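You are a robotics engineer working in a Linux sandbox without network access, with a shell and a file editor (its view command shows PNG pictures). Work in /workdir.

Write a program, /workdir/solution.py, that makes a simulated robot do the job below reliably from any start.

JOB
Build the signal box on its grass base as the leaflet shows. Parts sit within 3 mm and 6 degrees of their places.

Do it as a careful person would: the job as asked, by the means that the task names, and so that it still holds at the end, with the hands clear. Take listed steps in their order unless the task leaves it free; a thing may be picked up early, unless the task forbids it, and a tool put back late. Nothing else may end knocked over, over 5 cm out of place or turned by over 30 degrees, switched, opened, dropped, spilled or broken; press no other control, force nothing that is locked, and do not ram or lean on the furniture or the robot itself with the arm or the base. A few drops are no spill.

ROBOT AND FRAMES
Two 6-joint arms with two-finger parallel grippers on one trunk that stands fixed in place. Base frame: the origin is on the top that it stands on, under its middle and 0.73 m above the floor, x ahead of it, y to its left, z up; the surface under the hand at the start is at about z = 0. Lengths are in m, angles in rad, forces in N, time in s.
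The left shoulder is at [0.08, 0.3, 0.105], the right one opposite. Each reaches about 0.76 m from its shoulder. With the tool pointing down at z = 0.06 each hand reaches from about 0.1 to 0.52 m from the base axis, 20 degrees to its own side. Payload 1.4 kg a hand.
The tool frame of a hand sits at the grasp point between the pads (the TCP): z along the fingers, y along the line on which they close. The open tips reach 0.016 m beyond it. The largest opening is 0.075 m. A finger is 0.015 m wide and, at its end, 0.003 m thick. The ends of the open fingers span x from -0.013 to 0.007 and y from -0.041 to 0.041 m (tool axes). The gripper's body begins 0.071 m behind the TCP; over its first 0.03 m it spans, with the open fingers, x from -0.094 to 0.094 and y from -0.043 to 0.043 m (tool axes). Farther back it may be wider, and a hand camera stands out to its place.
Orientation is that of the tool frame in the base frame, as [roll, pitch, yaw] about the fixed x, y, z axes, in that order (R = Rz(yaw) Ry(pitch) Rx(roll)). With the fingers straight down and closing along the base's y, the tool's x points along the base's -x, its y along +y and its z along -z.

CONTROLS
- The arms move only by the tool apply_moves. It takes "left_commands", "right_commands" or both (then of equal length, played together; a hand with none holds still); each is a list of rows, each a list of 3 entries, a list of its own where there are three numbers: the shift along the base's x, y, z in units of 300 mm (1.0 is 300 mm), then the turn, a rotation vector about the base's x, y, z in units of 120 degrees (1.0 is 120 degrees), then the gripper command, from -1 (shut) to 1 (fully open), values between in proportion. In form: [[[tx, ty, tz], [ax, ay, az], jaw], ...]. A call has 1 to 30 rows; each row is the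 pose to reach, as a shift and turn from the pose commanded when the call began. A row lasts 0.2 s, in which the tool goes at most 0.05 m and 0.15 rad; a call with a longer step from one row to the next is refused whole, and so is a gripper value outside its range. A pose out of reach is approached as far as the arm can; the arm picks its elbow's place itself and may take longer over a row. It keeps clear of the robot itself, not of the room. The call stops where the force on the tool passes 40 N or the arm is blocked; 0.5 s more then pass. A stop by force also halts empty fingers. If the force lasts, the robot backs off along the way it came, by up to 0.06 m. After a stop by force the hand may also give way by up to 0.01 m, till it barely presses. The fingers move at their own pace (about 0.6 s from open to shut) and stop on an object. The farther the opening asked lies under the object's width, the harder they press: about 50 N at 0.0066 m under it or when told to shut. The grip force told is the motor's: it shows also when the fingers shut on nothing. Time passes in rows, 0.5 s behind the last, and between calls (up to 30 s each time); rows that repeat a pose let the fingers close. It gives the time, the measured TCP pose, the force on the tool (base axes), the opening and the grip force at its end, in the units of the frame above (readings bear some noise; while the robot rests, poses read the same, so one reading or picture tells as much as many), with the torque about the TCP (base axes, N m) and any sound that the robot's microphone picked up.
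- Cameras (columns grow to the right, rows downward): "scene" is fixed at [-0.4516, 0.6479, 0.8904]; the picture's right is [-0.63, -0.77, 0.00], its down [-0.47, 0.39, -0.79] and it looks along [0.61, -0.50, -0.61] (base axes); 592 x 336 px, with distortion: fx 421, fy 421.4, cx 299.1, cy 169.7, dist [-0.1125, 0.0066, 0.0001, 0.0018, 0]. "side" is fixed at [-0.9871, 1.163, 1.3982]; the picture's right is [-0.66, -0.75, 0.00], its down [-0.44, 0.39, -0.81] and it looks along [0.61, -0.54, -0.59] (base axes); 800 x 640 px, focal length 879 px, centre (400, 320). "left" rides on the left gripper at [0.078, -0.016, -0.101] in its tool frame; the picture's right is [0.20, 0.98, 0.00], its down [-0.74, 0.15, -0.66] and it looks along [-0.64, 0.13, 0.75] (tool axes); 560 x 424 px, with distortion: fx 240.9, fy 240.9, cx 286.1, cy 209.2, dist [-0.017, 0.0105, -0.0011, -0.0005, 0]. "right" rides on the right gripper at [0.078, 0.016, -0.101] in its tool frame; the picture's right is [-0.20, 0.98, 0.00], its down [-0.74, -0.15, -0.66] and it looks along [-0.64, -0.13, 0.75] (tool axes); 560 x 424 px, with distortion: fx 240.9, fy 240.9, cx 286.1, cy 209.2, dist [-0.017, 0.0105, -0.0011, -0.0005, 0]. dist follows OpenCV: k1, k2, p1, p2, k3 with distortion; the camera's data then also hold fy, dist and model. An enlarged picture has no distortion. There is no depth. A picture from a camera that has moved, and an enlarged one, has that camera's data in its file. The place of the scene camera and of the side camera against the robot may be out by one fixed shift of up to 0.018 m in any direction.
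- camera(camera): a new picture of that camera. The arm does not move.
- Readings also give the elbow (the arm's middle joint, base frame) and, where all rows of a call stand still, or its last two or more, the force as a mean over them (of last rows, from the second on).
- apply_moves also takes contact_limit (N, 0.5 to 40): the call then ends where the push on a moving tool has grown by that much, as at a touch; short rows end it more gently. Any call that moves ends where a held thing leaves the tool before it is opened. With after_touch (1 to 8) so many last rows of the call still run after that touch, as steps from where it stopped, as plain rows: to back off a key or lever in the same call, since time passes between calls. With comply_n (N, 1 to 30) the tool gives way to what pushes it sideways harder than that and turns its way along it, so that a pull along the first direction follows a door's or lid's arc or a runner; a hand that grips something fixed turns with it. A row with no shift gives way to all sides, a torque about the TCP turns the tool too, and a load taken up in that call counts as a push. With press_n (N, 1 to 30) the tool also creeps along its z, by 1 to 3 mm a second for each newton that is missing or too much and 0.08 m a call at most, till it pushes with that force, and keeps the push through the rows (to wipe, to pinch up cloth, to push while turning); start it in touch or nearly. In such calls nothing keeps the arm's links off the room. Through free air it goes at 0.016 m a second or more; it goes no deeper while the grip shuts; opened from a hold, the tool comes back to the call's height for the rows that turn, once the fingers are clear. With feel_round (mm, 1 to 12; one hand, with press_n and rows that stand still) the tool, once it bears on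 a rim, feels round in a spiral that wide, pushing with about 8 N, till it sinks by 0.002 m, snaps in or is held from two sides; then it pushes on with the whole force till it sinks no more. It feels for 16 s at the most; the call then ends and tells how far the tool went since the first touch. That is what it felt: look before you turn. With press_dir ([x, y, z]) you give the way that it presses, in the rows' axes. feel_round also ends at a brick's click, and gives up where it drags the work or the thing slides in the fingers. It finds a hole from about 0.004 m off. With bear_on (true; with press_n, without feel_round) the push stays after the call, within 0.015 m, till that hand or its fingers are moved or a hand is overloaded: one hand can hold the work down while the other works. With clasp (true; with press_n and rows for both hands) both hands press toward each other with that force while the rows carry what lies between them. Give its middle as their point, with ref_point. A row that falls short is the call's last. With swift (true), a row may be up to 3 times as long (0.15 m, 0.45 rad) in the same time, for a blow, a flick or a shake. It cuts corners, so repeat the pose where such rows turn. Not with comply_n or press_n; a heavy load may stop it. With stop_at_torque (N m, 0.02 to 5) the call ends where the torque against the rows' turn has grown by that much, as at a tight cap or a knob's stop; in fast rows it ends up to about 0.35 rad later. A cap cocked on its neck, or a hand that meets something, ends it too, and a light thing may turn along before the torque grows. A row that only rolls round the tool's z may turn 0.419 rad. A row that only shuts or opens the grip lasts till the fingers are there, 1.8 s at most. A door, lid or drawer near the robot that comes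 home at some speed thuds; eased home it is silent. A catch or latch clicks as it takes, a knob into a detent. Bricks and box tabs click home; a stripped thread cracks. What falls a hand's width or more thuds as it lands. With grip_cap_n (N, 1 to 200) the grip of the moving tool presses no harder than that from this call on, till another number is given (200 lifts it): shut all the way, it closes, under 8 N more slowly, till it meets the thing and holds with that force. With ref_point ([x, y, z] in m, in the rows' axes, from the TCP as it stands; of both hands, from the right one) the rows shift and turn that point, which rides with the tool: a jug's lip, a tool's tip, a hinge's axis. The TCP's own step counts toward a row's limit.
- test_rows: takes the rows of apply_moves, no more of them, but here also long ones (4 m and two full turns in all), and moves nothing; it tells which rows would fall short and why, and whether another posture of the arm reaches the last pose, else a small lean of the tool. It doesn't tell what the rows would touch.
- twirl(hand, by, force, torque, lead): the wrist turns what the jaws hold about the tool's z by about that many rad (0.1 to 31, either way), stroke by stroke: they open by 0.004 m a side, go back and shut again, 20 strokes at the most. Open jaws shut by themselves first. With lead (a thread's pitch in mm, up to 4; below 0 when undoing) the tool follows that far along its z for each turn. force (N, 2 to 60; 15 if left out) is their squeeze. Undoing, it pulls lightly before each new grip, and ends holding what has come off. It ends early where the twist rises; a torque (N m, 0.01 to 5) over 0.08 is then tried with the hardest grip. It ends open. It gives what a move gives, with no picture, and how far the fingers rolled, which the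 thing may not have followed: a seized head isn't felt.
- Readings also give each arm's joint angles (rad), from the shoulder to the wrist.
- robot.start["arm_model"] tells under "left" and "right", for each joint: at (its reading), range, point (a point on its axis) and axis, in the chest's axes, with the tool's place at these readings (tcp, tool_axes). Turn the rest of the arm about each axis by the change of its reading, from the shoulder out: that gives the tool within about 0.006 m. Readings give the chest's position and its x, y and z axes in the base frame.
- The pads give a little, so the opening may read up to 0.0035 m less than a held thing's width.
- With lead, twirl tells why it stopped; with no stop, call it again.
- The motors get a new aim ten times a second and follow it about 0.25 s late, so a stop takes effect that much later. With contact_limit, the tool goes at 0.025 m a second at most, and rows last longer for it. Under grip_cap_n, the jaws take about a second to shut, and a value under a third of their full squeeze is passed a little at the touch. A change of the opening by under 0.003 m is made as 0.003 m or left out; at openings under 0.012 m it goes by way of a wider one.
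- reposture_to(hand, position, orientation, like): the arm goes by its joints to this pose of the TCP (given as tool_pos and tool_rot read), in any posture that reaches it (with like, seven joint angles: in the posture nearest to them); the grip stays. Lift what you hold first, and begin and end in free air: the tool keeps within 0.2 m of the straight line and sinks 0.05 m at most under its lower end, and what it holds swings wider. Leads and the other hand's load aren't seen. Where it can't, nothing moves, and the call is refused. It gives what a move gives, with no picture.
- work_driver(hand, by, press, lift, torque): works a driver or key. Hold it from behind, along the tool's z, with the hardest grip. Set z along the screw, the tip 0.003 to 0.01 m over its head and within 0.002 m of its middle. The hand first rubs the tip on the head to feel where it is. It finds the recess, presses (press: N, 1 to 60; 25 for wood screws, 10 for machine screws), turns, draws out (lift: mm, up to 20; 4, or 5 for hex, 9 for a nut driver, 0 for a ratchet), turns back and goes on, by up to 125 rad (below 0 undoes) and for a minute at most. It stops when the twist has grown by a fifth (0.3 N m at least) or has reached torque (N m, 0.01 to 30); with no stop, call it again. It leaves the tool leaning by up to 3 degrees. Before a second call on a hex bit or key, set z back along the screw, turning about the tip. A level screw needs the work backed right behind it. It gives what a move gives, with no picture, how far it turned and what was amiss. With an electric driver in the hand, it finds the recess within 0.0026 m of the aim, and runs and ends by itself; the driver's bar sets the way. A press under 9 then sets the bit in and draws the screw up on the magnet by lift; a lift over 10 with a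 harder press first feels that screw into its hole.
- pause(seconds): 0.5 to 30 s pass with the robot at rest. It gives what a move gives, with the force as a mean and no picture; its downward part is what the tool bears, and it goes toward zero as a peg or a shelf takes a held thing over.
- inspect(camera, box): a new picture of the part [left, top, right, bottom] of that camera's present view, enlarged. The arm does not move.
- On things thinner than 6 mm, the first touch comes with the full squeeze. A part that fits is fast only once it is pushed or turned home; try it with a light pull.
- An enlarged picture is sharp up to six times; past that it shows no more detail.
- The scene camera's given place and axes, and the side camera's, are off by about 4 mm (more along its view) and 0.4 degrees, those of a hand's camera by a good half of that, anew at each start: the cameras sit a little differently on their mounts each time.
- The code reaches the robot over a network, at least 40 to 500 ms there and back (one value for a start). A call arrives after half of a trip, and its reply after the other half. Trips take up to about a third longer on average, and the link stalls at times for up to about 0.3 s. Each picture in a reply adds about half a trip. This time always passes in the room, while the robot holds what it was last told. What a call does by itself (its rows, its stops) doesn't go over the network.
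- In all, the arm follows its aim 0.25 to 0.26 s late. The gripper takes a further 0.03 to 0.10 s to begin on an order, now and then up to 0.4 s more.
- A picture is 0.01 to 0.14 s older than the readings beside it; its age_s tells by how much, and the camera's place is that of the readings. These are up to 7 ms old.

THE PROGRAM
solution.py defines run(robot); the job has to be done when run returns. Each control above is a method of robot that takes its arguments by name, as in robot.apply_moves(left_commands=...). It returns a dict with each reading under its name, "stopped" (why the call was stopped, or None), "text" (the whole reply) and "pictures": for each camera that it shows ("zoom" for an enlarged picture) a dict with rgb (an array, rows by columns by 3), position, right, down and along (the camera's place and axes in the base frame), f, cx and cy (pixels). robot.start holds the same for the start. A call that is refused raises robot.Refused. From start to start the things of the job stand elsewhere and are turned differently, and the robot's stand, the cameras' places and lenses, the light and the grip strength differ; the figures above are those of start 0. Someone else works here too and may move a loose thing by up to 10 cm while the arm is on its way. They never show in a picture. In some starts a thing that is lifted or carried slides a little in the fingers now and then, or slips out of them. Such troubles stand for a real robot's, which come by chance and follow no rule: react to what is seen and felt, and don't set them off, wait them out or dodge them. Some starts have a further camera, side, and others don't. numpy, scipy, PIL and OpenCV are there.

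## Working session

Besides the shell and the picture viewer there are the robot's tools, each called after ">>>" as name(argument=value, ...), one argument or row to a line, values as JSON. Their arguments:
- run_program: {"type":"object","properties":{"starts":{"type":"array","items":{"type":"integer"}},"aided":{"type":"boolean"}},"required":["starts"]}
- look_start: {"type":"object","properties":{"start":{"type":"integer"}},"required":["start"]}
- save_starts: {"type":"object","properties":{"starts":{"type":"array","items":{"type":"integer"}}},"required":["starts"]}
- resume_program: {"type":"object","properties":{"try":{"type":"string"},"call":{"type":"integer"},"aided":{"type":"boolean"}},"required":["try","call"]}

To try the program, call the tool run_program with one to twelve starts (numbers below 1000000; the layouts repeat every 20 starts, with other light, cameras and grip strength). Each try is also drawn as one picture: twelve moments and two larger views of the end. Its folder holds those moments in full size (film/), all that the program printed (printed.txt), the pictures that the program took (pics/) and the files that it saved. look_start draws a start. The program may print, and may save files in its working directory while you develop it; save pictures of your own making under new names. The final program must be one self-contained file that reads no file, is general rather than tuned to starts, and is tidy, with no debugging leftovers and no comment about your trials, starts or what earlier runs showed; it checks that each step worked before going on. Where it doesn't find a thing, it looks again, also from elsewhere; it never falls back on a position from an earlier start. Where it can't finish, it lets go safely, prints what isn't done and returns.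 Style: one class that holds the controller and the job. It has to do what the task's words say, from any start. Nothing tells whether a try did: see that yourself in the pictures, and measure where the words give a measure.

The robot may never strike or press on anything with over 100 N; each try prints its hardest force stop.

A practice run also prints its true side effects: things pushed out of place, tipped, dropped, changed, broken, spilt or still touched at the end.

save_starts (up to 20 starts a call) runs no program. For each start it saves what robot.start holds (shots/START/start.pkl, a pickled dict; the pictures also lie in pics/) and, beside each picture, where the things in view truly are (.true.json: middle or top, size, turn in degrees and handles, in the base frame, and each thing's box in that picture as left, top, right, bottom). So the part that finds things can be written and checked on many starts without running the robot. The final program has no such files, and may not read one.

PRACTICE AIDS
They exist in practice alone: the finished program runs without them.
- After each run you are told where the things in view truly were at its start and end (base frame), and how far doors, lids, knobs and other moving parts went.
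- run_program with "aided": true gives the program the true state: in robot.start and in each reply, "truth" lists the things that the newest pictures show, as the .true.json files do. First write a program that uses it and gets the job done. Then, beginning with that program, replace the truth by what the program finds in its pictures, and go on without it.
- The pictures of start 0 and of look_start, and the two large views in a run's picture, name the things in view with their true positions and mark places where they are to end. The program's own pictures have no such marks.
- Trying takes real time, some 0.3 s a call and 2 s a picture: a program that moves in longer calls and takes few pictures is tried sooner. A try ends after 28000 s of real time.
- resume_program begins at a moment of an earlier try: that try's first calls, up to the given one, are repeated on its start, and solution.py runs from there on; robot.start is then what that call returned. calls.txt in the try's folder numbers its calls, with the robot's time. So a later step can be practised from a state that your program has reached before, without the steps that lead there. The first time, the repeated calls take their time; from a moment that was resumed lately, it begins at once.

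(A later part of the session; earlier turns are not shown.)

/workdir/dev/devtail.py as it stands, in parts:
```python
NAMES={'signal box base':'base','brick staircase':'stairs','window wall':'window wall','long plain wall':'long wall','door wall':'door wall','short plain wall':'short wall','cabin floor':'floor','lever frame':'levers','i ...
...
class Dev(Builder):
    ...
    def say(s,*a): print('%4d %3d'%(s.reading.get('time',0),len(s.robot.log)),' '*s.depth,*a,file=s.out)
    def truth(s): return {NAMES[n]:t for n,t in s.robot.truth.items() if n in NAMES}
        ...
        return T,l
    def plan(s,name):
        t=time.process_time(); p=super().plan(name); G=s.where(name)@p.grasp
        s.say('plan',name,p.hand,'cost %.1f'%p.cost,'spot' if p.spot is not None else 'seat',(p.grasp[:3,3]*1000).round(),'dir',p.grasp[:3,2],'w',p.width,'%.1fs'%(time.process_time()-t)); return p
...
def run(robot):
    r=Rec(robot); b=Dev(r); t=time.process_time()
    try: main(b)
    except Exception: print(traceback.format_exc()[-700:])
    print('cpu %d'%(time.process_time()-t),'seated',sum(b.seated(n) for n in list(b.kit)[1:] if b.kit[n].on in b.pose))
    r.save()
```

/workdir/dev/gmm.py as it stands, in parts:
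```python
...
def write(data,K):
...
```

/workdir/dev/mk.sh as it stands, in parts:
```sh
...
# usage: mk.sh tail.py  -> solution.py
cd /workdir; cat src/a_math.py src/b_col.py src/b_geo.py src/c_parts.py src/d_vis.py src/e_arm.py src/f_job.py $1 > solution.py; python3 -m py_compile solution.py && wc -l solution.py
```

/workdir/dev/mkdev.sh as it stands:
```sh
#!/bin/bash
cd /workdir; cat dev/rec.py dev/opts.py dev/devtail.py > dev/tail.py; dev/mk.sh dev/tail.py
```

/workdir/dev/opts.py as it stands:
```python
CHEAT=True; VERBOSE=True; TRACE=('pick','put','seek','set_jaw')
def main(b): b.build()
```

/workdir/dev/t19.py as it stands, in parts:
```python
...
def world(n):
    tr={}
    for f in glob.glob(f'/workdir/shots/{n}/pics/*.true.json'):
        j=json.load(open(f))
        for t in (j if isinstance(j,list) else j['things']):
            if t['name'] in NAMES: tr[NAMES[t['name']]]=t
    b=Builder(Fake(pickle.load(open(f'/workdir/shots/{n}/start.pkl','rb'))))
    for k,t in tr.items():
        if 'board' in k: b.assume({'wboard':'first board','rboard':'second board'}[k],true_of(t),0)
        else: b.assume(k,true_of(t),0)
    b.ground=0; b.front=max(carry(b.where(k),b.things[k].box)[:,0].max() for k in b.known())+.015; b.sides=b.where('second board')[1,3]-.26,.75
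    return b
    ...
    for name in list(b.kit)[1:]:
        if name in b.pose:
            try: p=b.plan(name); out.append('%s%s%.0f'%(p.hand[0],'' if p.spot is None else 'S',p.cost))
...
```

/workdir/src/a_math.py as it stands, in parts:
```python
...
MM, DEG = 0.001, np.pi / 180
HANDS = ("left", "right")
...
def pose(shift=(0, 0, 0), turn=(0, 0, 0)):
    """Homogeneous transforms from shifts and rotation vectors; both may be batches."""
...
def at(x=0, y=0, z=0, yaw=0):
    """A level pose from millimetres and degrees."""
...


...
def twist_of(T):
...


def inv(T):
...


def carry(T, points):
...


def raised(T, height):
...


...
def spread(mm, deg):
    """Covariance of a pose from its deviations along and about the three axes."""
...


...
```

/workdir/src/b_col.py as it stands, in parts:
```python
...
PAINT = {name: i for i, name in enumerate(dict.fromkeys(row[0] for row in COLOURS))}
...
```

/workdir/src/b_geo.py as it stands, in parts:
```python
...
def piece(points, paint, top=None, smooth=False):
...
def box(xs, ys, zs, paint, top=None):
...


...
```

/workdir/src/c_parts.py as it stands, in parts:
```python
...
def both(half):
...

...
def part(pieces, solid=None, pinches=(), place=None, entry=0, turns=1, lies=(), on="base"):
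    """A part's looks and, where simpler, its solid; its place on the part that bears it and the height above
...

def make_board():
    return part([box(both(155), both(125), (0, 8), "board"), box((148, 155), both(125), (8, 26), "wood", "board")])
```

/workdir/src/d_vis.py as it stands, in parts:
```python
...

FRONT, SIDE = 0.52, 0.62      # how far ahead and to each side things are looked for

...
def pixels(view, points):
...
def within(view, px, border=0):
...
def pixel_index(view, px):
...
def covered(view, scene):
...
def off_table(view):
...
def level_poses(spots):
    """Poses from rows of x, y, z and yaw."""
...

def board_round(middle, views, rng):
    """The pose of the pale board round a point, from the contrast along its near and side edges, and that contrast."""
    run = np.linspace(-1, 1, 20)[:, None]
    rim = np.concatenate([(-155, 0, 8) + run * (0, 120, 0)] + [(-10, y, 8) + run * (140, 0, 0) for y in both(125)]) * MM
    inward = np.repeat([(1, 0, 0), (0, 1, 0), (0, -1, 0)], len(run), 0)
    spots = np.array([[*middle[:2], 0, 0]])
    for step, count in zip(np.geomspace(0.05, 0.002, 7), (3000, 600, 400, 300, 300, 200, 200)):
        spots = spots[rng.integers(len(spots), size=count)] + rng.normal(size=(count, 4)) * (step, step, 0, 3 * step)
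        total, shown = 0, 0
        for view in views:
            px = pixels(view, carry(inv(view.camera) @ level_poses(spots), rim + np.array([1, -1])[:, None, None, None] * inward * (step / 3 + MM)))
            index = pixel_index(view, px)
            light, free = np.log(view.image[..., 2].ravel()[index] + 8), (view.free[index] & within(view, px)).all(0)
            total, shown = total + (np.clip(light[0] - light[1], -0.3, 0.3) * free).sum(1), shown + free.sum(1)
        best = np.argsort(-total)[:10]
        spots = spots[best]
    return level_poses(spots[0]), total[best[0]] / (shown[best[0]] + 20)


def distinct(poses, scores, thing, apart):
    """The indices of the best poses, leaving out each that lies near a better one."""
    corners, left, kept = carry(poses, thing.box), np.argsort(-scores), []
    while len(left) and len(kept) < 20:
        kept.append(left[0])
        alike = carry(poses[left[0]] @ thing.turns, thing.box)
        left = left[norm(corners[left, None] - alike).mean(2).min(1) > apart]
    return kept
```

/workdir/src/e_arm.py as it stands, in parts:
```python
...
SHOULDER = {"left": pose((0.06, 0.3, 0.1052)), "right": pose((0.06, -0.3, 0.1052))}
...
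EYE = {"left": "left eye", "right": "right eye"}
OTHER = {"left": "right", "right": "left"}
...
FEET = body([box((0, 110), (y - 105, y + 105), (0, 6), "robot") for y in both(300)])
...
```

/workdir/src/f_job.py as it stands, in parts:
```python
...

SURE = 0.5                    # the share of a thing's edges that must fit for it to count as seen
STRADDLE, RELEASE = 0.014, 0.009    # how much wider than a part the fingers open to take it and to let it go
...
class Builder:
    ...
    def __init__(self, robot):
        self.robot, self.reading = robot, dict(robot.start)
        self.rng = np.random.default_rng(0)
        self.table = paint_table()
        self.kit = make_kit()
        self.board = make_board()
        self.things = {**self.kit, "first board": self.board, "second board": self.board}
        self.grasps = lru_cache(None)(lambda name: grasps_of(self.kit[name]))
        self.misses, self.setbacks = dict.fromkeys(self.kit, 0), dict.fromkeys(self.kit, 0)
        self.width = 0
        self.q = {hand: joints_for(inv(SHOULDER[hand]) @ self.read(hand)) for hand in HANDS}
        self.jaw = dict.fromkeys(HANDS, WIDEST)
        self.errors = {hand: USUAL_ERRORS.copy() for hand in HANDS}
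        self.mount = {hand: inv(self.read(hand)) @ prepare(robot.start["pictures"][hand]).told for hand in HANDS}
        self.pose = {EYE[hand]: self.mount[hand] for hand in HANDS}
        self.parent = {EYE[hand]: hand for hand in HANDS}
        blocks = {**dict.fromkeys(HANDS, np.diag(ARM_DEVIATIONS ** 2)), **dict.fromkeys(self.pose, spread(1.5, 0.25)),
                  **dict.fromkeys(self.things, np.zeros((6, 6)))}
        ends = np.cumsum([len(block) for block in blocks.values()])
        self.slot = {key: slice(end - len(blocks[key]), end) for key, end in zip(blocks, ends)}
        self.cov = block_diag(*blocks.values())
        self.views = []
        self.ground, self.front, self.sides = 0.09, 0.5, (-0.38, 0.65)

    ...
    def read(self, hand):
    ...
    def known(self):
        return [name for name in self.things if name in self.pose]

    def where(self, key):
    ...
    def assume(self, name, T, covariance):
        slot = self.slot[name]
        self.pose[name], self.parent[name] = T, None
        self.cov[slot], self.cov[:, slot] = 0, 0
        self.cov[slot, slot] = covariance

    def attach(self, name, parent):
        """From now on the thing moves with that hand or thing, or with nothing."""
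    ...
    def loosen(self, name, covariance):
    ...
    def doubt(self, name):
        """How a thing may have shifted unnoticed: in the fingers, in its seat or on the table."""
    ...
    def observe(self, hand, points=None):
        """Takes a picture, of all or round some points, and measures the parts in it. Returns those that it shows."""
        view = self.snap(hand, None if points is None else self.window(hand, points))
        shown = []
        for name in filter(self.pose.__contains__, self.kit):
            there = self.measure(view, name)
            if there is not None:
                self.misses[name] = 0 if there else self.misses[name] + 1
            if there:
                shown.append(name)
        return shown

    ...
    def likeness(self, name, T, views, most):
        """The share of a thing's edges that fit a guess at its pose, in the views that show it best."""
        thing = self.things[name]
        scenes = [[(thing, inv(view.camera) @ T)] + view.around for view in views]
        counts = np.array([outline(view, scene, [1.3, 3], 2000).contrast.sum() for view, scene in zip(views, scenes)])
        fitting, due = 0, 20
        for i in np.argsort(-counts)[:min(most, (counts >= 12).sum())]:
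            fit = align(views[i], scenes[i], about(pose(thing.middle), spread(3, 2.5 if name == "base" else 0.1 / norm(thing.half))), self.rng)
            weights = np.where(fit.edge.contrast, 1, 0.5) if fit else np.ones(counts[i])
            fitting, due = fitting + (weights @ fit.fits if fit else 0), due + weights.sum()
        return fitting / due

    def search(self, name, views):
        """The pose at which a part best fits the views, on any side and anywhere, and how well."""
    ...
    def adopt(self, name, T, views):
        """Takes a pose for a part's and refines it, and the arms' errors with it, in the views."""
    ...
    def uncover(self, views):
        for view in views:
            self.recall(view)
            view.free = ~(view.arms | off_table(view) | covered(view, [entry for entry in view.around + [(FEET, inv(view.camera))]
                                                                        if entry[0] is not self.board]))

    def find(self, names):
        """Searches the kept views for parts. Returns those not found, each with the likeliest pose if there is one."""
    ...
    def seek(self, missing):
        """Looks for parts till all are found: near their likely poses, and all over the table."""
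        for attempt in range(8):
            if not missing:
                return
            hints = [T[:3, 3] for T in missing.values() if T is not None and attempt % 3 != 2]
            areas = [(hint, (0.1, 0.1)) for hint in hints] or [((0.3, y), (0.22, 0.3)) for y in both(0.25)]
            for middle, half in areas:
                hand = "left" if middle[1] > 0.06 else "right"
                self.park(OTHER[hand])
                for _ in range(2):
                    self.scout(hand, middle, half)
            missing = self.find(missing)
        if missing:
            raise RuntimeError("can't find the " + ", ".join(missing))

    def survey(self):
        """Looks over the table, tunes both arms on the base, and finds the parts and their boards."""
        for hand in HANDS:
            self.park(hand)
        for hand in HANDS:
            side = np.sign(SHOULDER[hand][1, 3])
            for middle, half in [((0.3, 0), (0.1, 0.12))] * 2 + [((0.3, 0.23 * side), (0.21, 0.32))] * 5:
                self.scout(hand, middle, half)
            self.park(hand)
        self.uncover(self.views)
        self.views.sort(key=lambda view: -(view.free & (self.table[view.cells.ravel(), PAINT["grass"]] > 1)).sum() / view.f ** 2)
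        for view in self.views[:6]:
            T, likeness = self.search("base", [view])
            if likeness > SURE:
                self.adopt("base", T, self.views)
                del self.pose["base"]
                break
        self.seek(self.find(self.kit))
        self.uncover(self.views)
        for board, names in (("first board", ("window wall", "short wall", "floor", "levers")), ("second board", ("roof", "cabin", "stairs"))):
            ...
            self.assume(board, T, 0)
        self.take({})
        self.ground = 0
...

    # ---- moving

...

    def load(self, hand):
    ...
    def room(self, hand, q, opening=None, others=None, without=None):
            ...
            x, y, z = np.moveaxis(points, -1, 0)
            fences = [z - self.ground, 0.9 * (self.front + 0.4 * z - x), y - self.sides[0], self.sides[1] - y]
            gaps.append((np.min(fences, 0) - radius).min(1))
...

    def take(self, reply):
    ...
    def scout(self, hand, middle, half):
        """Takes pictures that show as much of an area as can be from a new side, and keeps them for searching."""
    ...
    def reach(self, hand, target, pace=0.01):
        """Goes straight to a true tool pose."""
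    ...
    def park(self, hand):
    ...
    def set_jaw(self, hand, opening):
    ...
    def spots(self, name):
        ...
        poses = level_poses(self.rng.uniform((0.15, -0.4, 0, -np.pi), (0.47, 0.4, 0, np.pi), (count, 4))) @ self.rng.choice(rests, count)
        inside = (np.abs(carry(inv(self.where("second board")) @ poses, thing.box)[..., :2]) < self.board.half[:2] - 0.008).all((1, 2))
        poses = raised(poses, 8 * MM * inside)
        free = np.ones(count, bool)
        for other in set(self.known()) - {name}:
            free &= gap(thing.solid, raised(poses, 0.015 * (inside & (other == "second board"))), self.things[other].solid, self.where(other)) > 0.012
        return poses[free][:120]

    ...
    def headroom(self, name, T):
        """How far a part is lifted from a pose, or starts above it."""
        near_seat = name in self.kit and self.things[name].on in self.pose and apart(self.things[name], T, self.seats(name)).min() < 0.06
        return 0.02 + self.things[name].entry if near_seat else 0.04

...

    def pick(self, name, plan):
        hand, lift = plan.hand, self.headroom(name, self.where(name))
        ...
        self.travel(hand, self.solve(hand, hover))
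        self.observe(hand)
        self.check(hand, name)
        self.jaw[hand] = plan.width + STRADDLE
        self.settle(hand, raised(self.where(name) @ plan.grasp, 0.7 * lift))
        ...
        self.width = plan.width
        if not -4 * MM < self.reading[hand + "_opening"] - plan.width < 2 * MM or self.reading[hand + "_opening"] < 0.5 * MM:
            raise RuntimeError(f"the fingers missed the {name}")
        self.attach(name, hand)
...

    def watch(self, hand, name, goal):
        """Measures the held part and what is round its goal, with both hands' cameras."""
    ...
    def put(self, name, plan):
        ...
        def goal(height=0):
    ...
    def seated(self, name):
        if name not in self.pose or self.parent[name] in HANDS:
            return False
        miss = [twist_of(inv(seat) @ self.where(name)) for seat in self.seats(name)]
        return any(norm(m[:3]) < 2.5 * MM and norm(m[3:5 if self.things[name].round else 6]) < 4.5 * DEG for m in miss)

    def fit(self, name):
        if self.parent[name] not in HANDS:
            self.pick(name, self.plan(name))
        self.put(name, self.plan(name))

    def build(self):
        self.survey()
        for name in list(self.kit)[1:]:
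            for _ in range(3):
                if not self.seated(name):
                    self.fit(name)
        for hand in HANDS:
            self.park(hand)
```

View /workdir/pics/a.png

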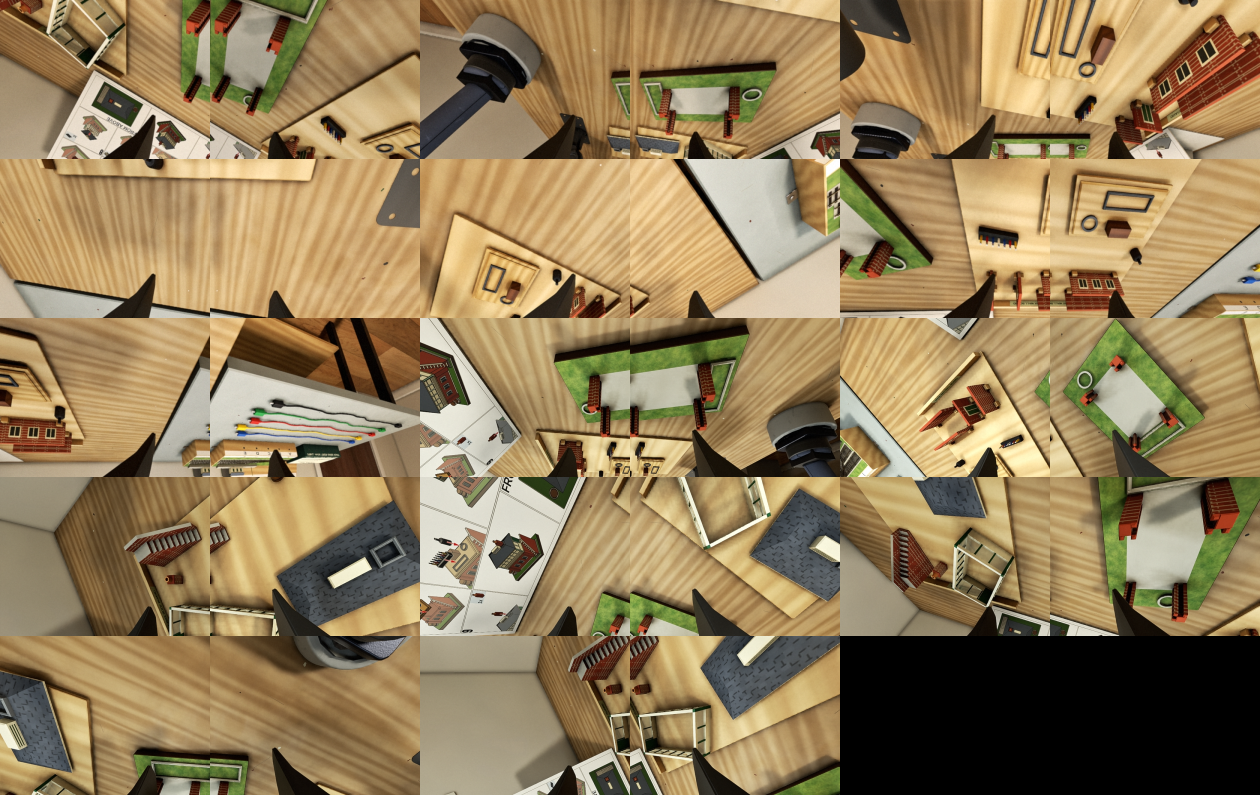

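```bash
cd /workdir && python3 - <<'E'
def sub(p,pairs):
    s=open(p).read()
    for a,b in pairs:
        assert s.count(a)==1,(p,a,s.count(a))
        s=s.replace(a,b)
    open(p,'w').write(s)
def between(p,a,b,new):
    s=open(p).read(); i=s.index(a); j=s.index(b,i) if b else len(s)
    open(p,'w').write(s[:i]+new+s[j:])
open('dev/ed.py','w').write('''def sub(p,pairs):
    p='/workdir/'+p; s=open(p).read()
    for a,b in pairs:
        assert s.count(a)==1,(p,a,s.count(a))
        s=s.replace(a,b)
    open(p,'w').write(s)
def between(p,a,b,new):
    p='/workdir/'+p; s=open(p).read(); assert s.count(a)==1,(a,s.count(a)); i=s.index(a); j=s.index(b,i) if b else len(s)
    open(p,'w').write(s[:i]+new+s[j:])
''')
between('src/c_parts.py','def make_board():',None,'''def panel(pieces, sides):
    """A pale thing that is found by the contrast along some of its sides, each given by its ends and the way inward."""
    thing = part(pieces)
    thing.rim = np.concatenate([np.linspace(a, b, 20) for a, b, _ in sides]) * MM
    thing.inward = np.repeat([inward for _, _, inward in sides], 20, 0)
    return thing


def make_furniture():
    board = panel([box(both(155), both(125), (0, 8), "board"), box((148, 155), both(125), (8, 26), "wood", "board")],
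                  [((-155, -120, 8), (-155, 120, 8), (1, 0, 0))] + [((-150, 125 * s, 8), (130, 125 * s, 8), (0, -s, 0)) for s in both(1)])
    leaflet = panel([piece([(x, y, z) for x, z in ((0, 0), (135, 265), (193, 0)) for y in both(210)], "stone")],
                    [((0, 0, 0), (0, 205 * s, 0), (0.45, 0, 0.89)) for s in both(1)]
                    + [((3, 210 * s, 6), (70, 210 * s, 137), (0, -s, 0)) for s in both(1)])
    return {"wall board": board, "roof board": board, "leaflet": leaflet}
''')
between('src/d_vis.py','def board_round(','def distinct(','''def panel_near(thing, middle, views, rng):
    """The pose near a point at which a panel's rim has the most contrast."""
    spots = np.array([[*middle[:2], 0, 0]])
    for step, count in zip(np.geomspace(0.05, 0.002, 7), (3000, 600, 400, 300, 300, 200, 200)):
        spots = spots[rng.integers(len(spots), size=count)] + rng.normal(size=(count, 4)) * (step, step, 0, 2 * step)
        points, total = thing.rim + np.array([1, -1])[:, None, None, None] * thing.inward * (step / 3 + MM), 0
        for view in views:
            px = pixels(view, carry(inv(view.camera) @ level_poses(spots), points))
            index = pixel_index(view, px)
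            light, clear = np.log(view.image[..., 2].ravel()[index] + 8), (view.clear[index] & within(view, px)).all(0)
            total += (np.clip(light[0] - light[1], -0.4, 0.4) * clear).sum(1)
        spots = spots[np.argsort(-total)[:10]]
    return level_poses(spots[0])


''')
sub('src/d_vis.py',[('FRONT, SIDE = 0.52, 0.62 ','FRONT, SIDE = 0.56, 0.62 ')])
f='src/f_job.py'
sub(f,[('''        self.board = make_board()
        self.things = {**self.kit, "first board": self.board, "second board": self.board}
''','''        self.things = {**self.kit, **make_furniture()}
        self.lost = set(self.things)
'''),
('''        self.pose = {EYE[hand]: self.mount[hand] for hand in HANDS}
        self.parent = {EYE[hand]: hand for hand in HANDS}
''','''        self.pose = {**{EYE[hand]: self.mount[hand] for hand in HANDS}, **dict.fromkeys(self.things, np.eye(4))}
        self.parent = {**{EYE[hand]: hand for hand in HANDS}, **dict.fromkeys(self.things)}
'''),
('**dict.fromkeys(self.pose, spread(1.5, 0.25))','**dict.fromkeys(EYE.values(), spread(1.5, 0.25))'),
('return [name for name in self.things if name in self.pose]','return [name for name in self.things if not self.lost & {name, self.parent[name]}]'),
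('''        self.pose[name], self.parent[name] = T, None
        self.cov[slot], self''','''        self.pose[name], self.parent[name] = T, None
        self.lost.discard(name)
        self.cov[slot], self'''),
('for name in filter(self.pose.__contains__, self.kit):','for name in filter(self.kit.__contains__, self.known()):'),
('''        scenes = [[(thing, inv(view.camera) @ T)] + view.around for view in views]
''','''        riders = [(self.things[rider], T @ self.pose[rider]) for rider in self.kit if self.parent[rider] == name]
        scenes = [[(shape, inv(view.camera) @ P) for shape, P in [(thing, T)] + riders] + view.around for view in views]
'''),
('''            view.free = ~(view.arms | off_table(view) | covered(view, [entry for entry in view.around + [(FEET, inv(view.camera))]
                                                                        if entry[0] is not self.board]))
''','''            hidden = [entry for entry in view.around + [(FEET, inv(view.camera))] if entry[0] is not self.things["wall board"]]
            view.clear = ~(view.arms | covered(view, hidden))
            view.free = view.clear & ~off_table(view)
'''),
('''                hand = "left" if middle[1] > 0.06 else "right"
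                self.park(OTHER[hand])
''','''                hand = "left" if middle[1] > 0.06 else "right"
                hand = OTHER[hand] if self.load(hand) else hand
                self.park(OTHER[hand])
'''),
('''inside = (np.abs(carry(inv(self.where("second board")) @ poses, thing.box)[..., :2]) < self.board.half[:2] - 0.008).all((1, 2))
        poses = raised(poses, 8 * MM * inside)
''','''on = {board: (np.abs(carry(inv(self.where(board)) @ poses, thing.box)[..., :2]) < self.things[board].half[:2] - 0.015).all((1, 2))
              for board in ("wall board", "roof board")}
        poses = raised(poses, 8 * MM * (on["wall board"] | on["roof board"]))
'''),
('0.015 * (inside & (other == "second board"))','0.015 * on.get(other, 0)'),
('name in self.kit and self.things[name].on in self.pose and apart','apart'),
('''        if name not in self.pose or self.parent[name] in HANDS:
            return False
''','''        if name not in self.known() or self.parent[name] in HANDS:
            return False
'''),
('0.9 * (self.front + 0.4 * z - x)','0.9 * (np.minimum(self.front + 0.4 * z, BACK_WALL) - x)'),
('SURE = 0.5 ','BACK_WALL = 0.68              # how far ahead the arms may go at the most\nSURE = 0.5 '),
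])
between(f,'    def survey(self):','    # ---- moving','''    def find_panel(self, name, near):
        self.lost.add(name)
        self.uncover(self.views)
        self.assume(name, panel_near(self.things[name], near, self.views, self.rng), 0)
        self.take({})

    def survey(self):
        """Looks over the table, tunes both arms on the base, and finds the leaflet, the parts and their boards."""
        for hand in HANDS:
            self.park(hand)
        for hand in HANDS:
            side = np.sign(SHOULDER[hand][1, 3])
            for middle, half in [((0.3, 0), (0.1, 0.12))] * 2 + [((0.3, 0.23 * side), (0.21, 0.32))] * 5 + [((0.54, 0.2 * side), (0.04, 0.2))]:
                self.scout(hand, middle, half)
            self.park(hand)
        self.uncover(self.views)
        self.views.sort(key=lambda view: -(view.free & (self.table[view.cells.ravel(), PAINT["grass"]] > 1)).sum() / view.f ** 2)
        for view in self.views[:6]:
            T, likeness = self.search("base", [view])
            if likeness > SURE:
                self.adopt("base", T, self.views)
                break
        self.find_panel("leaflet", (0.52, self.where("base")[1, 3]))
        self.lost.add("base")
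        self.seek(self.find(self.kit))
        for board, names in (("wall board", ("window wall", "short wall", "floor", "levers")), ("roof board", ("roof", "cabin", "stairs"))):
            self.find_panel(board, np.mean([self.where(name)[:3, 3] for name in names], 0))
        self.ground, self.front = 0, BACK_WALL
        self.sides = min(self.where(board)[1, 3] for board in ("wall board", "roof board")) - 0.26, 0.75

    def refind(self, name):
        """Looks anew for a part that isn't where it was, with the arms kept above it."""
        last = self.where(name)
        tallest = max(carry(self.where(n), self.things[n].box)[:, 2].max() for n in self.kit if name in (n, self.parent[n]))
        self.lost.add(name)
        self.parent[name], self.views, self.ground = None, [], min(tallest, 0.12)
        self.seek({name: last})
        self.ground = 0

''')
between(f,'    def fit(self, name):',None,'''    def fit(self, name):
        if self.parent[name] not in HANDS:
            self.pick(name, self.plan(name))
        self.put(name, self.plan(name))

    def recover(self):
        """Gets the hands clear after a setback, and finds what has been dropped or moved."""
        for hand in HANDS:
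            name = self.load(hand)
            if name and not self.holds(hand):
                self.attach(name, None)
                self.misses[name] = 1
            elif not name and self.reading[hand + "_opening"] < self.width + RELEASE - 2 * MM:
                self.set_jaw(hand, self.width + RELEASE)
            if self.where(hand)[2, 3] < 0.2:
                self.reach(hand, raised(self.where(hand), 0.06))
        for name in self.kit:
            if name in self.lost or self.misses[name] and self.parent[name] is None:
                self.refind(name)

    def build(self):
        self.survey()
        for name in list(self.kit)[1:]:
            while not self.seated(name):
                try:
                    self.fit(name)
                except RuntimeError:
                    self.setbacks[name] += 1
                    if self.setbacks[name] > 4:
                        raise
                    self.recover()
        for hand in HANDS:
            self.park(hand)
''')
sub(f,[('''        if not -4 * MM < self.reading[hand + "_opening"] - plan.width < 2 * MM or self.reading[hand + "_opening"] < 0.5 * MM:
''','''        if not self.holds(hand):
'''),
('''    def pick(self, name, plan):''','''    def holds(self, hand):
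        return max(self.width - 4 * MM, 0.5 * MM) < self.reading[hand + "_opening"] < self.width + 2 * MM

    def pick(self, name, plan):'''),
('''        self.observe(hand)
        self.watch(hand, name, goal())
''','''        self.loosen(name, 0.04 * self.doubt(name))
        self.observe(hand)
        self.watch(hand, name, goal())
        if self.misses["base"] > 1:
            raise RuntimeError("the base is not where it was")
'''),
])
sub('dev/t19.py',[("'first board'","'wall board'"),("'rboard':'second board'","'rboard':'roof board'"),
("b.front=max(carry(b.where(k),b.things[k].box)[:,0].max() for k in b.known())+.015; b.sides=b.where('second board')","b.front=BACK_WALL; b.sides=b.where('roof board')"),
("if t['name'] in NAMES: tr[NAMES[t['name']]]=t","if t['name'] in NAMES: tr[NAMES[t['name']]]=t\n            if 'leaflet' in t['name']: leaf=t"),("    tr={}\n","    tr={}; leaf=None\n"),
("    b.ground=0;","    if leaf: b.assume('leaflet',at(*np.array(leaf['centre'][:2])*1000,0,leaf['yaw']+90)@at(-96),0)\n    b.ground=0;"),("if name in b.pose:","if name not in b.lost:")])
sub('dev/devtail.py',[(" if b.kit[n].on in b.pose",""),
("    def plan(s,name):","""    def find_panel(s,name,near):
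        super().find_panel(name,near); t=s.robot.truth.get('signal box '+name); T=s.where(name)@at(96*(name=='leaflet'))
        if t: s.say('panel',name,((T[:2,3]-t['centre'][:2])*1000).round(),round(np.degrees(twist_of(T)[5])-t['yaw']-90))
    def plan(s,name):"""),("traceback.format_exc()[-700:]","'\\n'.join(l[:150] for l in traceback.format_exc().split('\\n')[-9:] if '~' not in l and '^' not in l)")])
E
echo "CHEAT=True; VERBOSE=True; TRACE=('pick','put','seek','recover','refind')
def main(b): b.build()" > dev/opts.py; dev/mkdev.sh; cd dev;  export OMP_NUM_THREADS=1; python3 t19.py 13 2>&1 | tail
```

```text
1480 solution.py
13    l1    r1    l3    l0    l0    l0    l0    l1    l2   rS2    l3   rS7 9s
```

>>> run_program(
  starts=[20],
  aided=true,
)

```text
start 20: the program ran to its end; ended at 438 s after 243 calls; force stops 0; side effects: none; picture: runs/013_start20/film.png
truly, at the start (base frame, m): signal box base middle [0.298, -0.044, 0.035], turned -161.0 degrees; brick staircase middle [0.407, -0.414, 0.047], turned -88.0 degrees; window wall middle [0.389, 0.287, 0.035], turned -90.0 degrees; long plain wall middle [0.442, 0.287, 0.035], turned -90.0 degrees; door wall middle [0.414, 0.193, 0.035], turned 0.0 degrees; short plain wall middle [0.414, 0.143, 0.035], turned 0.0 degrees; cabin floor middle [0.262, 0.277, 0.025], turned -87.0 degrees; lever frame middle [0.312, 0.157, 0.023], turned -96.0 degrees; iron stove middle [0.327, 0.345, 0.025], turned -27.0 degrees; glazed cabin middle [0.399, -0.263, 0.03], turned -26.0 degrees; slate roof middle [0.242, -0.288, 0.028], turned -171.0 degrees; brick chimney middle [0.428, -0.366, 0.027], turned 160.0 degrees; water butt middle [0.271, -0.443, 0.021], turned 151.0 degrees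; signal box roof board middle [0.333, -0.328, 0.013], turned -88.0 degrees; signal box wall board middle [0.334, 0.235, 0.013], turned -90.0 degrees; signal box leaflet middle [0.628, -0.07, 0.133], turned -89.0 degrees
truly, at the end (base frame, m): signal box base middle [0.298, -0.044, 0.035], turned -161.0 degrees; brick staircase middle [0.22, -0.061, 0.055], turned -161.0 degrees; window wall middle [0.389, 0.287, 0.035], turned -90.0 degrees; long plain wall middle [0.442, 0.287, 0.035], turned -90.0 degrees; door wall middle [0.414, 0.193, 0.035], turned 0.0 degrees; short plain wall middle [0.242, 0.054, 0.003], turned -144.0 degrees; cabin floor middle [0.262, 0.277, 0.025], turned -87.0 degrees; lever frame middle [0.312, 0.157, 0.023], turned -96.0 degrees; iron stove middle [0.327, 0.345, 0.025], turned -27.0 degrees; glazed cabin middle [0.399, -0.263, 0.03], turned -26.0 degrees; slate roof middle [0.242, -0.288, 0.028], turned -171.0 degrees; brick chimney middle [0.428, -0.366, 0.027], turned 160.0 degrees; water butt middle [0.369, 0.003, 0.029], turned 164.0 degrees; signal box roof board middle [0.333, -0.328, 0.013], turned -88.0 degrees; signal box wall board middle [0.334, 0.235, 0.013], turned -90.0 degrees; signal box leaflet middle [0.628, -0.07, 0.133], turned -89.0 degrees
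    self.pick(name, self.plan(name))
  File "solution.py", line 1454, in plan
    t=time.process_time(); p=super().plan(name); G=s.where(name)@p.grasp
  File "solution.py", line 1271, in plan
    raise RuntimeError(f"no way to take the {name} to its place")
RuntimeError: no way to take the short wall to its place

cpu 97 seated 2
```

```bash
cd /workdir && cat runs/013_start20/log.txt | cut -c1-150 | grep -v " search .* 0.[6-9]" | awk 'NR<=175'
```

```text
 119  56  panel leaflet [  5. -11.] 0
 119  56  > seek 
 119  56  panel wall board [ 2. -3.] -1
 119  56  panel roof board [-3. -7.] -1
 119  56  plan butt right cost 0.5 seat [ 2. -1. 25.] dir [-0.13  0.03 -0.99] w 0.0194 1.4s
 119  56  > pick butt 
 152  58   obs r wide butt stairs roof chimney
 152  59   obs r zoom butt
 155  60   reach z 63.3 [-0.3 -0.9 -2.7] [ 0.5  0.2 -0.3] F [-0.5 -1.   0.3] op 33.0
 156  61   reach z 63.3 [ 0.3  0.  -1.8] [ 0.3 -0.1  0.1] F [ 0.1 -0.4 -0.4] op 33.0
 157  62   reach z 63.3 [ 1.3  0.7 -0.3] [-0.  -0.3  0.3] F [ 0.6  0.3 -1. ] op 33.0
 159  63   reach z 63.3 [1.5 0.4 0.5] [-0.3 -0.2  0.3] F [-0.1 -0.8 -0.5] op 33.0
 159  64   obs r zoom butt stairs
 161  65   reach z 39.0 [-1.7  0.4  3.1] [-0.   0.1 -0.5] F [-0.6 -0.7  0.1] op 33.0
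 162  66   reach z 36.0 [-1.  -0.8 -0. ] [0.1 0.2 0.1] F [-0.2  0.1  1.1] op 33.0
 163  67   reach z 36.0 [-0.5  0.  -2.3] [0.1 0.1 0.3] F [ 0.8 -1.8  0.1] op 33.0
 165  68   reach z 36.0 [ 0.1 -0.7 -1. ] [-0.1 -0.1  0.1] F [ 0.1 -0.4 -0.4] op 33.0
 166  69   reach z 36.0 [ 1.6 -1.   0.6] [-0.3 -0.3  0.1] F [ 0.  -0.4 -2.1] op 33.0
 171  71   reach z 76.8 [-0.2  0.7 -1. ] [0. 0. 0.] F [ 0.4 -0.1 -0.9] op 18.4
 171  72   obs r zoom butt stairs
 171  72  plan butt right cost 0.3 seat [-1. -0. 25.] dir [-0.13  0.03 -0.99] w 0.0194 0.0s
 171  72  > put butt 
 186  76   obs r wide base stairs short cabin chimney
 186  77   obs r zoom base butt
 186  78   obs l zoom base butt levers cabin
 186  78     rel butt [ 1.5  0.7 26.7] [-0.2 -0.2 -0.1] true [-81.2 -20.7  55. ] est-true [ 0.2 -1.2  0.7] tilt 1
 190  79   reach z 49.1 [1.7 1.2 0.7] [-0.1  0.  -0.1] F [ 1.  -0.9  0.8] op 18.4
 191  80   reach z 49.1 [-0.7 -0.7 -4.2] [-0.4  0.4 -0.1] F [ 1.9  1.4 -0.2] op 18.4
 192  81   reach z 49.1 [-0.8 -0.6 -0.1] [ 0.2 -0.2 -0.1] F [1.9 1.2 0.1] op 18.4
 194  82   reach z 49.1 [2.4 2.6 2.7] [ 0.5 -0.9 -0. ] F [-1.2 -1.1 -0.5] op 18.4
 194  83   obs r zoom base butt
 194  84   obs l zoom base butt levers cabin
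 194  84     rel butt [-3.4 -2.7 10.4] [-0.4  0.7  0.1] true [-85.9 -22.2  39. ] est-true [-0.5 -1.6  0.4] tilt 1
 196  85   reach z 49.1 [ 0.1  0.1 -0.7] [-0.  -0.2 -0. ] F [1.  1.6 1.5] op 18.4
 197  86   reach z 49.1 [ 0.9 -1.2 -0.4] [-0.  -0.1 -0.2] F [0.5 0.  0.6] op 18.4
 199  87   reach z 49.1 [-0.2 -0.3 -0.3] [-0.1  0.1 -0. ] F [-1.5 -1.7  0.1] op 18.4
 200  88   reach z 49.1 [-0.2 -0.2 -0.3] [-0.1  0.1 -0. ] F [-0.9 -1.4  0.4] op 18.4
 200  89   obs r zoom base butt
 200  90   obs l zoom base butt levers cabin
 200  90     rel butt [0.1 0.1 7.5] [ 0.1 -0.2  0.1] true [-82.4 -21.3  36. ] est-true [-0.1 -0.8  0.5] tilt 1
 202  91   reach z 47.2 [ 0.  -0.4  1.4] [-0.2  0.2 -0. ] F [-1.1 -1.6  0.1] op 18.4
 203  92   reach z 44.7 [-1.  -0.3  0. ] [-0.2  0.2  0.1] F [ 0.5 -0.2  1. ] op 18.4
 205  93   reach z 42.2 [-0.7 -0.4  1.5] [-0.2  0.2  0.1] F [0.  0.6 0.8] op 18.4
 206  94   reach z 41.2 [-1.3 -0.2  0.9] [-0.2  0.2  0.1] F [1.2 0.8 7. ] op 18.4
 207  95   reach z 41.2 [-0.5 -0.9  0.4] [-0.3  0.2  0.1] F [-2.6 -3.   2.5] op 18.4
 208  96   reach z 41.2 [-0.4 -1.   0.1] [-0.   0.1  0. ] F [-1.4 -0.6  7.9] op 18.4
 210  97   reach z 41.2 [-0.3 -0.9  0. ] [-0.   0.1  0. ] F [-1.  -1.5  6.3] op 18.4
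 210  98   obs r zoom base butt
 210  99   obs l zoom base butt levers cabin
 210  99     rel butt [0.1 0.7 0.2] [ 0.1 -0.1  0.1] true [-81.5 -21.6  29. ] est-true [-0.9  0.1  0.2] tilt 1
 214 101   reach z 64.0 [ 1.2  0.8 -3.2] [ 0.1 -0.   0. ] F [ 0.  -0.7 -1.3] op 28.4
 214 102   obs r zoom base butt
 214 103   obs l zoom base butt levers cabin
 214 103     rel butt [-1.2 -0.3  0.3] [-0.4  0.6  0. ] true [-82.4 -21.3  29. ] est-true [-1.2 -0.8  0.3] tilt 0
 214 103  plan stairs right cost 6.5 seat [ 0. 15. 61.] dir [ 0.  0. -1.] w 0.022 0.2s
 214 103  > pick stairs 
 225 106   obs r wide stairs cabin chimney
 225 107   obs r zoom stairs cabin chimney
 227 108   reach z 98.4 [ 0.5 -0.4 -0.1] [ 0.  -0.2 -0. ] F [ 0.3 -0.2  0. ] op 36.4
 229 109   reach z 98.4 [ 0.4 -0.4 -0.5] [-0.  -0.1  0. ] F [ 0.6 -0.6  0. ] op 36.4
 230 110   reach z 98.4 [-0.6  0.1 -0.9] [0.1 0.1 0. ] F [ 1.3 -0.6  0.3] op 36.4
 231 111   reach z 98.4 [-0.4  0.3 -1.2] [0.1 0.2 0.1] F [-0.6  0.4 -0.9] op 36.4
 231 112   obs r zoom stairs cabin chimney
 234 113   reach z 73.5 [0.4 0.4 1.8] [ 0.1 -0.1  0.2] F [-0.5  0.3 -0.2] op 36.4
 235 114   reach z 70.5 [0.1 0.1 0.2] [ 0.1 -0.1  0.1] F [0.  0.5 0.5] op 36.4
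 240 116   reach z 110.2 [ 2.8 -1.3 -1.7] [-0.2 -0.6 -0. ] F [-3.1  0.8 -0.7] op 21.4
 240 117   obs r zoom stairs cabin chimney
 240 117  plan stairs right cost 4.5 seat [-0. 15. 61.] dir [ 0.01  0.   -1.  ] w 0.022 0.0s
 240 117  > put stairs 
 253 121   obs r wide base stairs cabin roof
 253 122   obs r zoom base stairs cabin roof
 253 123   obs l zoom base stairs cabin roof
 253 123     rel stairs [ 6.3 -0.1 23.9] [-0.1 -0.6 -0. ] true [85.6 -9.4 78. ] est-true [0.  0.4 0.9] tilt 0
 257 124   reach z 85.6 [0.9 1.6 0.5] [ 0.3  0.  -0.4] F [-0.2 -0.5 -0.8] op 21.4
 258 125   reach z 85.6 [-0.3  0.2 -0.9] [-0.1 -0.3  0.2] F [ 0.6  1.1 -1.2] op 21.4
 259 126   reach z 85.6 [ 1.3 -0.1 -0.6] [-0.  -0.2 -0.2] F [-0.2  0.3 -1.1] op 21.4
 260 127   reach z 85.6 [ 1.1 -0.1 -0.2] [-0.  -0.2 -0.2] F [-0.1 -0.2 -2.1] op 21.4
 260 128   obs r zoom base stairs cabin roof
 260 129   obs l zoom base stairs cabin roof
 260 129     rel stairs [-1.3  1.   7.3] [ 0.1  0.1 -0.1] true [77.7 -7.7 61. ] est-true [ 0.8 -0.4  1.3] tilt 0
 263 130   reach z 85.7 [ 0.2 -0.3 -0.5] [-0.1 -0.1  0.3] F [-0.5  0.8 -2.1] op 21.4
 264 131   reach z 85.7 [0.  0.  0.1] [-0.1 -0.2  0.4] F [ 0.3  1.1 -0.5] op 21.4
 265 132   reach z 85.7 [-0.4  0.2  0.4] [0.2 0.2 0.2] F [-1.4 -0.8 -2. ] op 21.4
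 266 133   reach z 85.7 [-1.   1.   0.3] [0.2 0.2 0. ] F [ 0.1  0.1 -1.4] op 21.4
 266 134   obs r zoom base stairs cabin roof
 266 135   obs l zoom base stairs cabin roof
 266 135     rel stairs [ 0.7 -0.7  8.2] [-0.1 -0.2  0. ] true [79.3 -9.3 62. ] est-true [ 1.  -0.3  1.2] tilt 0
 269 136   reach z 85.6 [0.3 0.1 0.5] [ 0.2  0.1 -0.3] F [ 0.2  0.6 -1. ] op 21.4
 270 137   reach z 85.6 [0.2 0.  0.5] [ 0.2  0.1 -0.3] F [ 1.   0.1 -0.2] op 21.4
 271 138   reach z 85.6 [-0.5 -0.4 -0.4] [-0.1  0.  -0. ] F [-0.3 -0.2 -0.6] op 21.4
 273 139   reach z 85.6 [-0.1 -0.5 -0.6] [-0.1  0.  -0.2] F [-0.6 -0.7 -1.5] op 21.4
 273 140   obs r zoom base stairs cabin roof
 273 141   obs l zoom base stairs cabin roof
 273 141     rel stairs [0.7 1.1 7.3] [ 0.2 -0.2 -0.1] true [79.6 -8.4 61. ] est-true [0.6 0.4 1.3] tilt 0
 275 142   reach z 85.6 [0.7 0.9 0.1] [-0.1 -0.  -0. ] F [ 0.5 -0.7 -0.7] op 21.4
 276 143   reach z 85.6 [0.9 0.1 0.4] [-0.1 -0.  -0. ] F [ 0.8 -0.4 -0.7] op 21.4
 278 144   reach z 85.6 [0.2 0.  0.1] [-0.1  0.1  0. ] F [ 0.9  1.4 -1.3] op 21.4
 278 145   obs r zoom base stairs cabin roof
 278 146   obs l zoom base stairs cabin roof
 278 146     rel stairs [0.3 0.5 7.6] [ 0.2 -0.2  0.1] true [79.6 -8.4 62. ] est-true [ 0.2 -0.2  0.6] tilt 0
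 280 147   reach z 85.6 [-1.2 -2.  -0.1] [-0.1 -0.   0.1] F [ 1.7  1.2 -0.3] op 21.4
 281 148   reach z 85.6 [-1.5 -0.3 -0.5] [-0.  -0.2  0.3] F [ 0.6 -0.5 -0.3] op 21.4
 283 149   reach z 85.6 [ 0.4 -0.  -0.5] [ 0.1 -0.   0.1] F [-1.3 -1.  -1.1] op 21.4
 284 150   reach z 85.6 [ 0.5  0.1 -0.4] [ 0.1 -0.1  0.1] F [-1.4 -0.6 -2.1] op 21.4
 284 151   obs r zoom base stairs cabin roof
 284 152   obs l zoom base stairs cabin roof
 284 152     rel stairs [-0.1  0.4  7.5] [ 0.  -0.   0.2] true [79.6 -8.4 62. ] est-true [-0.  -0.3  0.5] tilt 0
 286 153   reach z 83.6 [-0.2  0.3  1.6] [ 0.1 -0.1  0.3] F [-0.4  0.6 -0.2] op 21.4
 288 154   reach z 81.1 [-0.   0.2 -0. ] [-0.   0.1 -0.2] F [ 0.4  0.9 -0.3] op 21.4
 289 155   reach z 78.6 [-0.1  0.1  0.8] [-0.   0.1 -0.3] F [ 0.4 -0.1 -0.1] op 21.4
 290 156   reach z 77.6 [-1.1  0.7  0.7] [ 0.  -0.1 -0. ] F [1.6 0.2 5.9] op 21.4
 291 157   reach z 77.6 [ 0.2 -0.2  0.6] [ 0.   0.  -0.3] F [-1.  -1.2  6.1] op 21.4
 292 158   reach z 77.6 [-0.3  0.1  0.4] [ 0.   0.  -0.3] F [ 0.  -0.5  9.3] op 21.4
 294 159   reach z 77.6 [ 0.3 -0.1  0.3] [-0.1  0.3 -0.3] F [-0.6 -1.7 10.9] op 21.4
 294 160   obs r zoom base stairs cabin roof
 294 161   obs l zoom base stairs cabin roof
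 294 161     rel stairs [0.3 0.4 0.4] [ 0.  -0.3 -0.1] true [79.3 -9.3 55. ] est-true [0.5 0.7 0.4] tilt 0
 299 163   reach z 100.0 [ 1.5  1.2 -1.5] [ 0.3 -0.2 -0. ] F [-0.4  0.3 -0.9] op 31.4
 299 164   obs r zoom base stairs cabin roof
 299 165   obs l zoom base stairs cabin roof
 299 165     rel stairs [0.3 0.6 0.3] [-0.1 -0.2 -0. ] true [79.3 -9.3 55. ] est-true [0.6 1.  0.3] tilt 0
 299 165  plan short wall left cost 3.1 seat [ 3.  0. 51.] dir [-0.26  0.   -0.97] w 0.005 0.4s
 299 165  > pick short wall 
 309 168   obs l wide base butt short long door window
 309 169   obs l zoom short long door
 312 170   reach z 87.4 [-2.6  0.9 -0.7] [0.5 0.7 0.4] F [ 0.4 -0.2  0.7] op 19.0
 313 171   reach z 87.4 [-0.5  0.3 -0.6] [0.2 0.  0.3] F [-1.3  1.1  0.5] op 19.0
 314 172   reach z 87.4 [ 0.6 -0.3 -0.5] [-0.  -0.1  0.3] F [-0.8  0.3  0.3] op 19.0
 316 173   reach z 87.4 [ 2.6 -0.   1.3] [-0.1 -0.5  0.3] F [-1.7  0.2 -0.4] op 19.0
 316 174   obs l zoom short long door
 318 175   reach z 62.4 [-3.1  0.9 -0.9] [0.4 0.4 0. ] F [-0.5  1.3  0.7] op 19.0
 319 176   reach z 59.4 [-0.2  0.5 -0.2] [0.1 0.  0.1] F [-0.5 -0.8 -0.2] op 19.0
 321 177   reach z 59.4 [ 0.3  0.8 -0. ] [0.  0.  0.1] F [ 0.1 -0.7 -0.7] op 19.0
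 322 178   reach z 59.4 [ 0.1  0.3 -0. ] [ 0.  0. -0.] F [-0.3 -0.4  0. ] op 19.0
 327 180   reach z 99.1 [ 2.6 -0.6 -3.3] [ 0.  -0.3 -0.1] F [ 0.   0.1 -0.6] op 4.0
 327 181   obs l zoom short long door
 327 181  plan short wall left cost 5.3 spot [ 2.  0. 51.] dir [-0.26  0.   -0.97] w 0.005 7.4s
 327 181  > put short wall 
 351 186   obs l wide base stairs short cabin roof
 351 187   obs l zoom base stairs short roof
 351 188   obs r zoom base stairs short floor stove levers
 351 188     rel short wall [139.1 -27.9  26.9] [ -0.2  -0.8 -73.3] true [  26.8 -137.2   69. ] est-true [ 1.  -1.6  0.9] tilt 2
 356 189   reach z 52.8 [ 0.3 -0.2 -1.1] [ 0.1 -0.   0.2] F [-0.5  0.1  1.3] op 4.0
 357 190   reach z 52.8 [ 0.4 -0.2 -0.9] [ 0.1 -0.   0.2] F [-0.2 -0.4  1.1] op 4.0
 358 191   reach z 52.8 [ 0.1 -0.8 -0.8] [-0.   0.  -0.3] F [ 0.3 -1.4  1.7] op 4.0
 359 192   reach z 52.8 [ 0.7 -0.3 -0. ] [-0.1 -0.  -0.1] F [-0.1 -0.9 -1. ] op 4.0
 359 193   obs l zoom base stairs short
 359 194   obs r zoom base stairs short levers
 359 194     rel short wall [134.6 -27.3 -14.4] [ -0.2  -0.  -73.4] true [  27.1 -133.1   28. ] est-true [ 1.1 -1.5  0.6] tilt 1
 362 195   reach z 53.4 [ 0.6 -1.   0.2] [-0.2 -0.3 -0.3] F [ 0.3 -1.  -1. ] op 4.0
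 363 196   reach z 53.4 [ 0.1 -0.7  0.6] [-0.4  0.  -0. ] F [ 0.5 -0.8 -0.3] op 4.0
 364 197   reach z 53.4 [-0.7  0.3  0.3] [-0.1  0.3  0. ] F [-0.4  0.  -0.8] op 4.0
 365 198   reach z 53.4 [-1.3 -0.6  0.6] [-0.2  0.2 -0.2] F [ 0.1  0.1 -1.1] op 4.0
 365 199   obs l zoom base stairs short
 365 200   obs r zoom base stairs short levers
 365 200     rel short wall [135.2 -25.9 -13.1] [  0.    0.2 -73.4] true [  28.1 -133.4   29. ] est-true [ 1.4 -1.9  0.9] tilt 0
 368 201   reach z 53.5 [-0.5  0.1  0.1] [-0.   0.2 -0.1] F [ 0.6 -1.1 -0.5] op 4.0
 369 202   reach z 53.5 [-0.2  0.5 -0.2] [-0.   0.2  0.1] F [0.7 1.1 0.2] op 4.0
 370 203   reach z 53.5 [-0.2  0.6 -0.2] [-0.   0.2  0.1] F [ 0.2 -0.2  0.2] op 4.0
 372 204   reach z 53.5 [-0.6  0.3 -0.2] [-0.   0.2 -0.1] F [-0.6  1.1  1. ] op 4.0
 372 205   obs l zoom base stairs short
 372 206   obs r zoom base stairs short levers
 372 206     rel short wall [136.1 -26.4 -13.8] [  0.1   0.1 -73.2] true [  27.4 -135.3   29. ] est-true [ 1.6 -0.8  0.2] tilt 0
 374 207   reach z 53.5 [-0.   0.4 -0.2] [-0.   0.1  0.1] F [-1.1  0.5 -0.8] op 4.0
 375 208   reach z 53.5 [ 0.1 -1.3  0.9] [ 0.1 -0.4 -0.4] F [-0.1  2.2 -0.1] op 4.0
 377 209   reach z 53.5 [ 0.6  0.5 -0.2] [ 0.2 -0.2  0.1] F [0.4 0.5 0.1] op 4.0
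 378 210   reach z 53.5 [-0.8 -0.1  0. ] [ 0.2 -0.2  0.1] F [-0.8  1.2 -0.2] op 4.0
 378 211   obs l zoom base stairs short
 378 212   obs r zoom base stairs short levers
 378 212     rel short wall [135.8 -26.9 -13.6] [ -0.2  -0.3 -73.1] true [  27.4 -135.3   29. ] est-true [ 1.2 -0.4  0.4] tilt 1
 380 213   reach z 53.6 [1.6 0.6 0.2] [ 0.2 -0.3  0.5] F [-0.7  1.8 -1.3] op 4.0
 381 214   reach z 53.6 [ 0.8 -0.1  0. ] [ 0.3 -0.2  0.2] F [-0.6 -0.1  0.1] op 4.0
 383 215   reach z 53.6 [-0.7  1.5 -0.9] [0.  0.2 0.2] F [ 1.  -1.4  0. ] op 4.0
 384 216   reach z 53.6 [-0.  -0.6  0.2] [-0.1  0.1 -0. ] F [-0.2  0.8  0.5] op 4.0
 384 217   obs l zoom base stairs short
```

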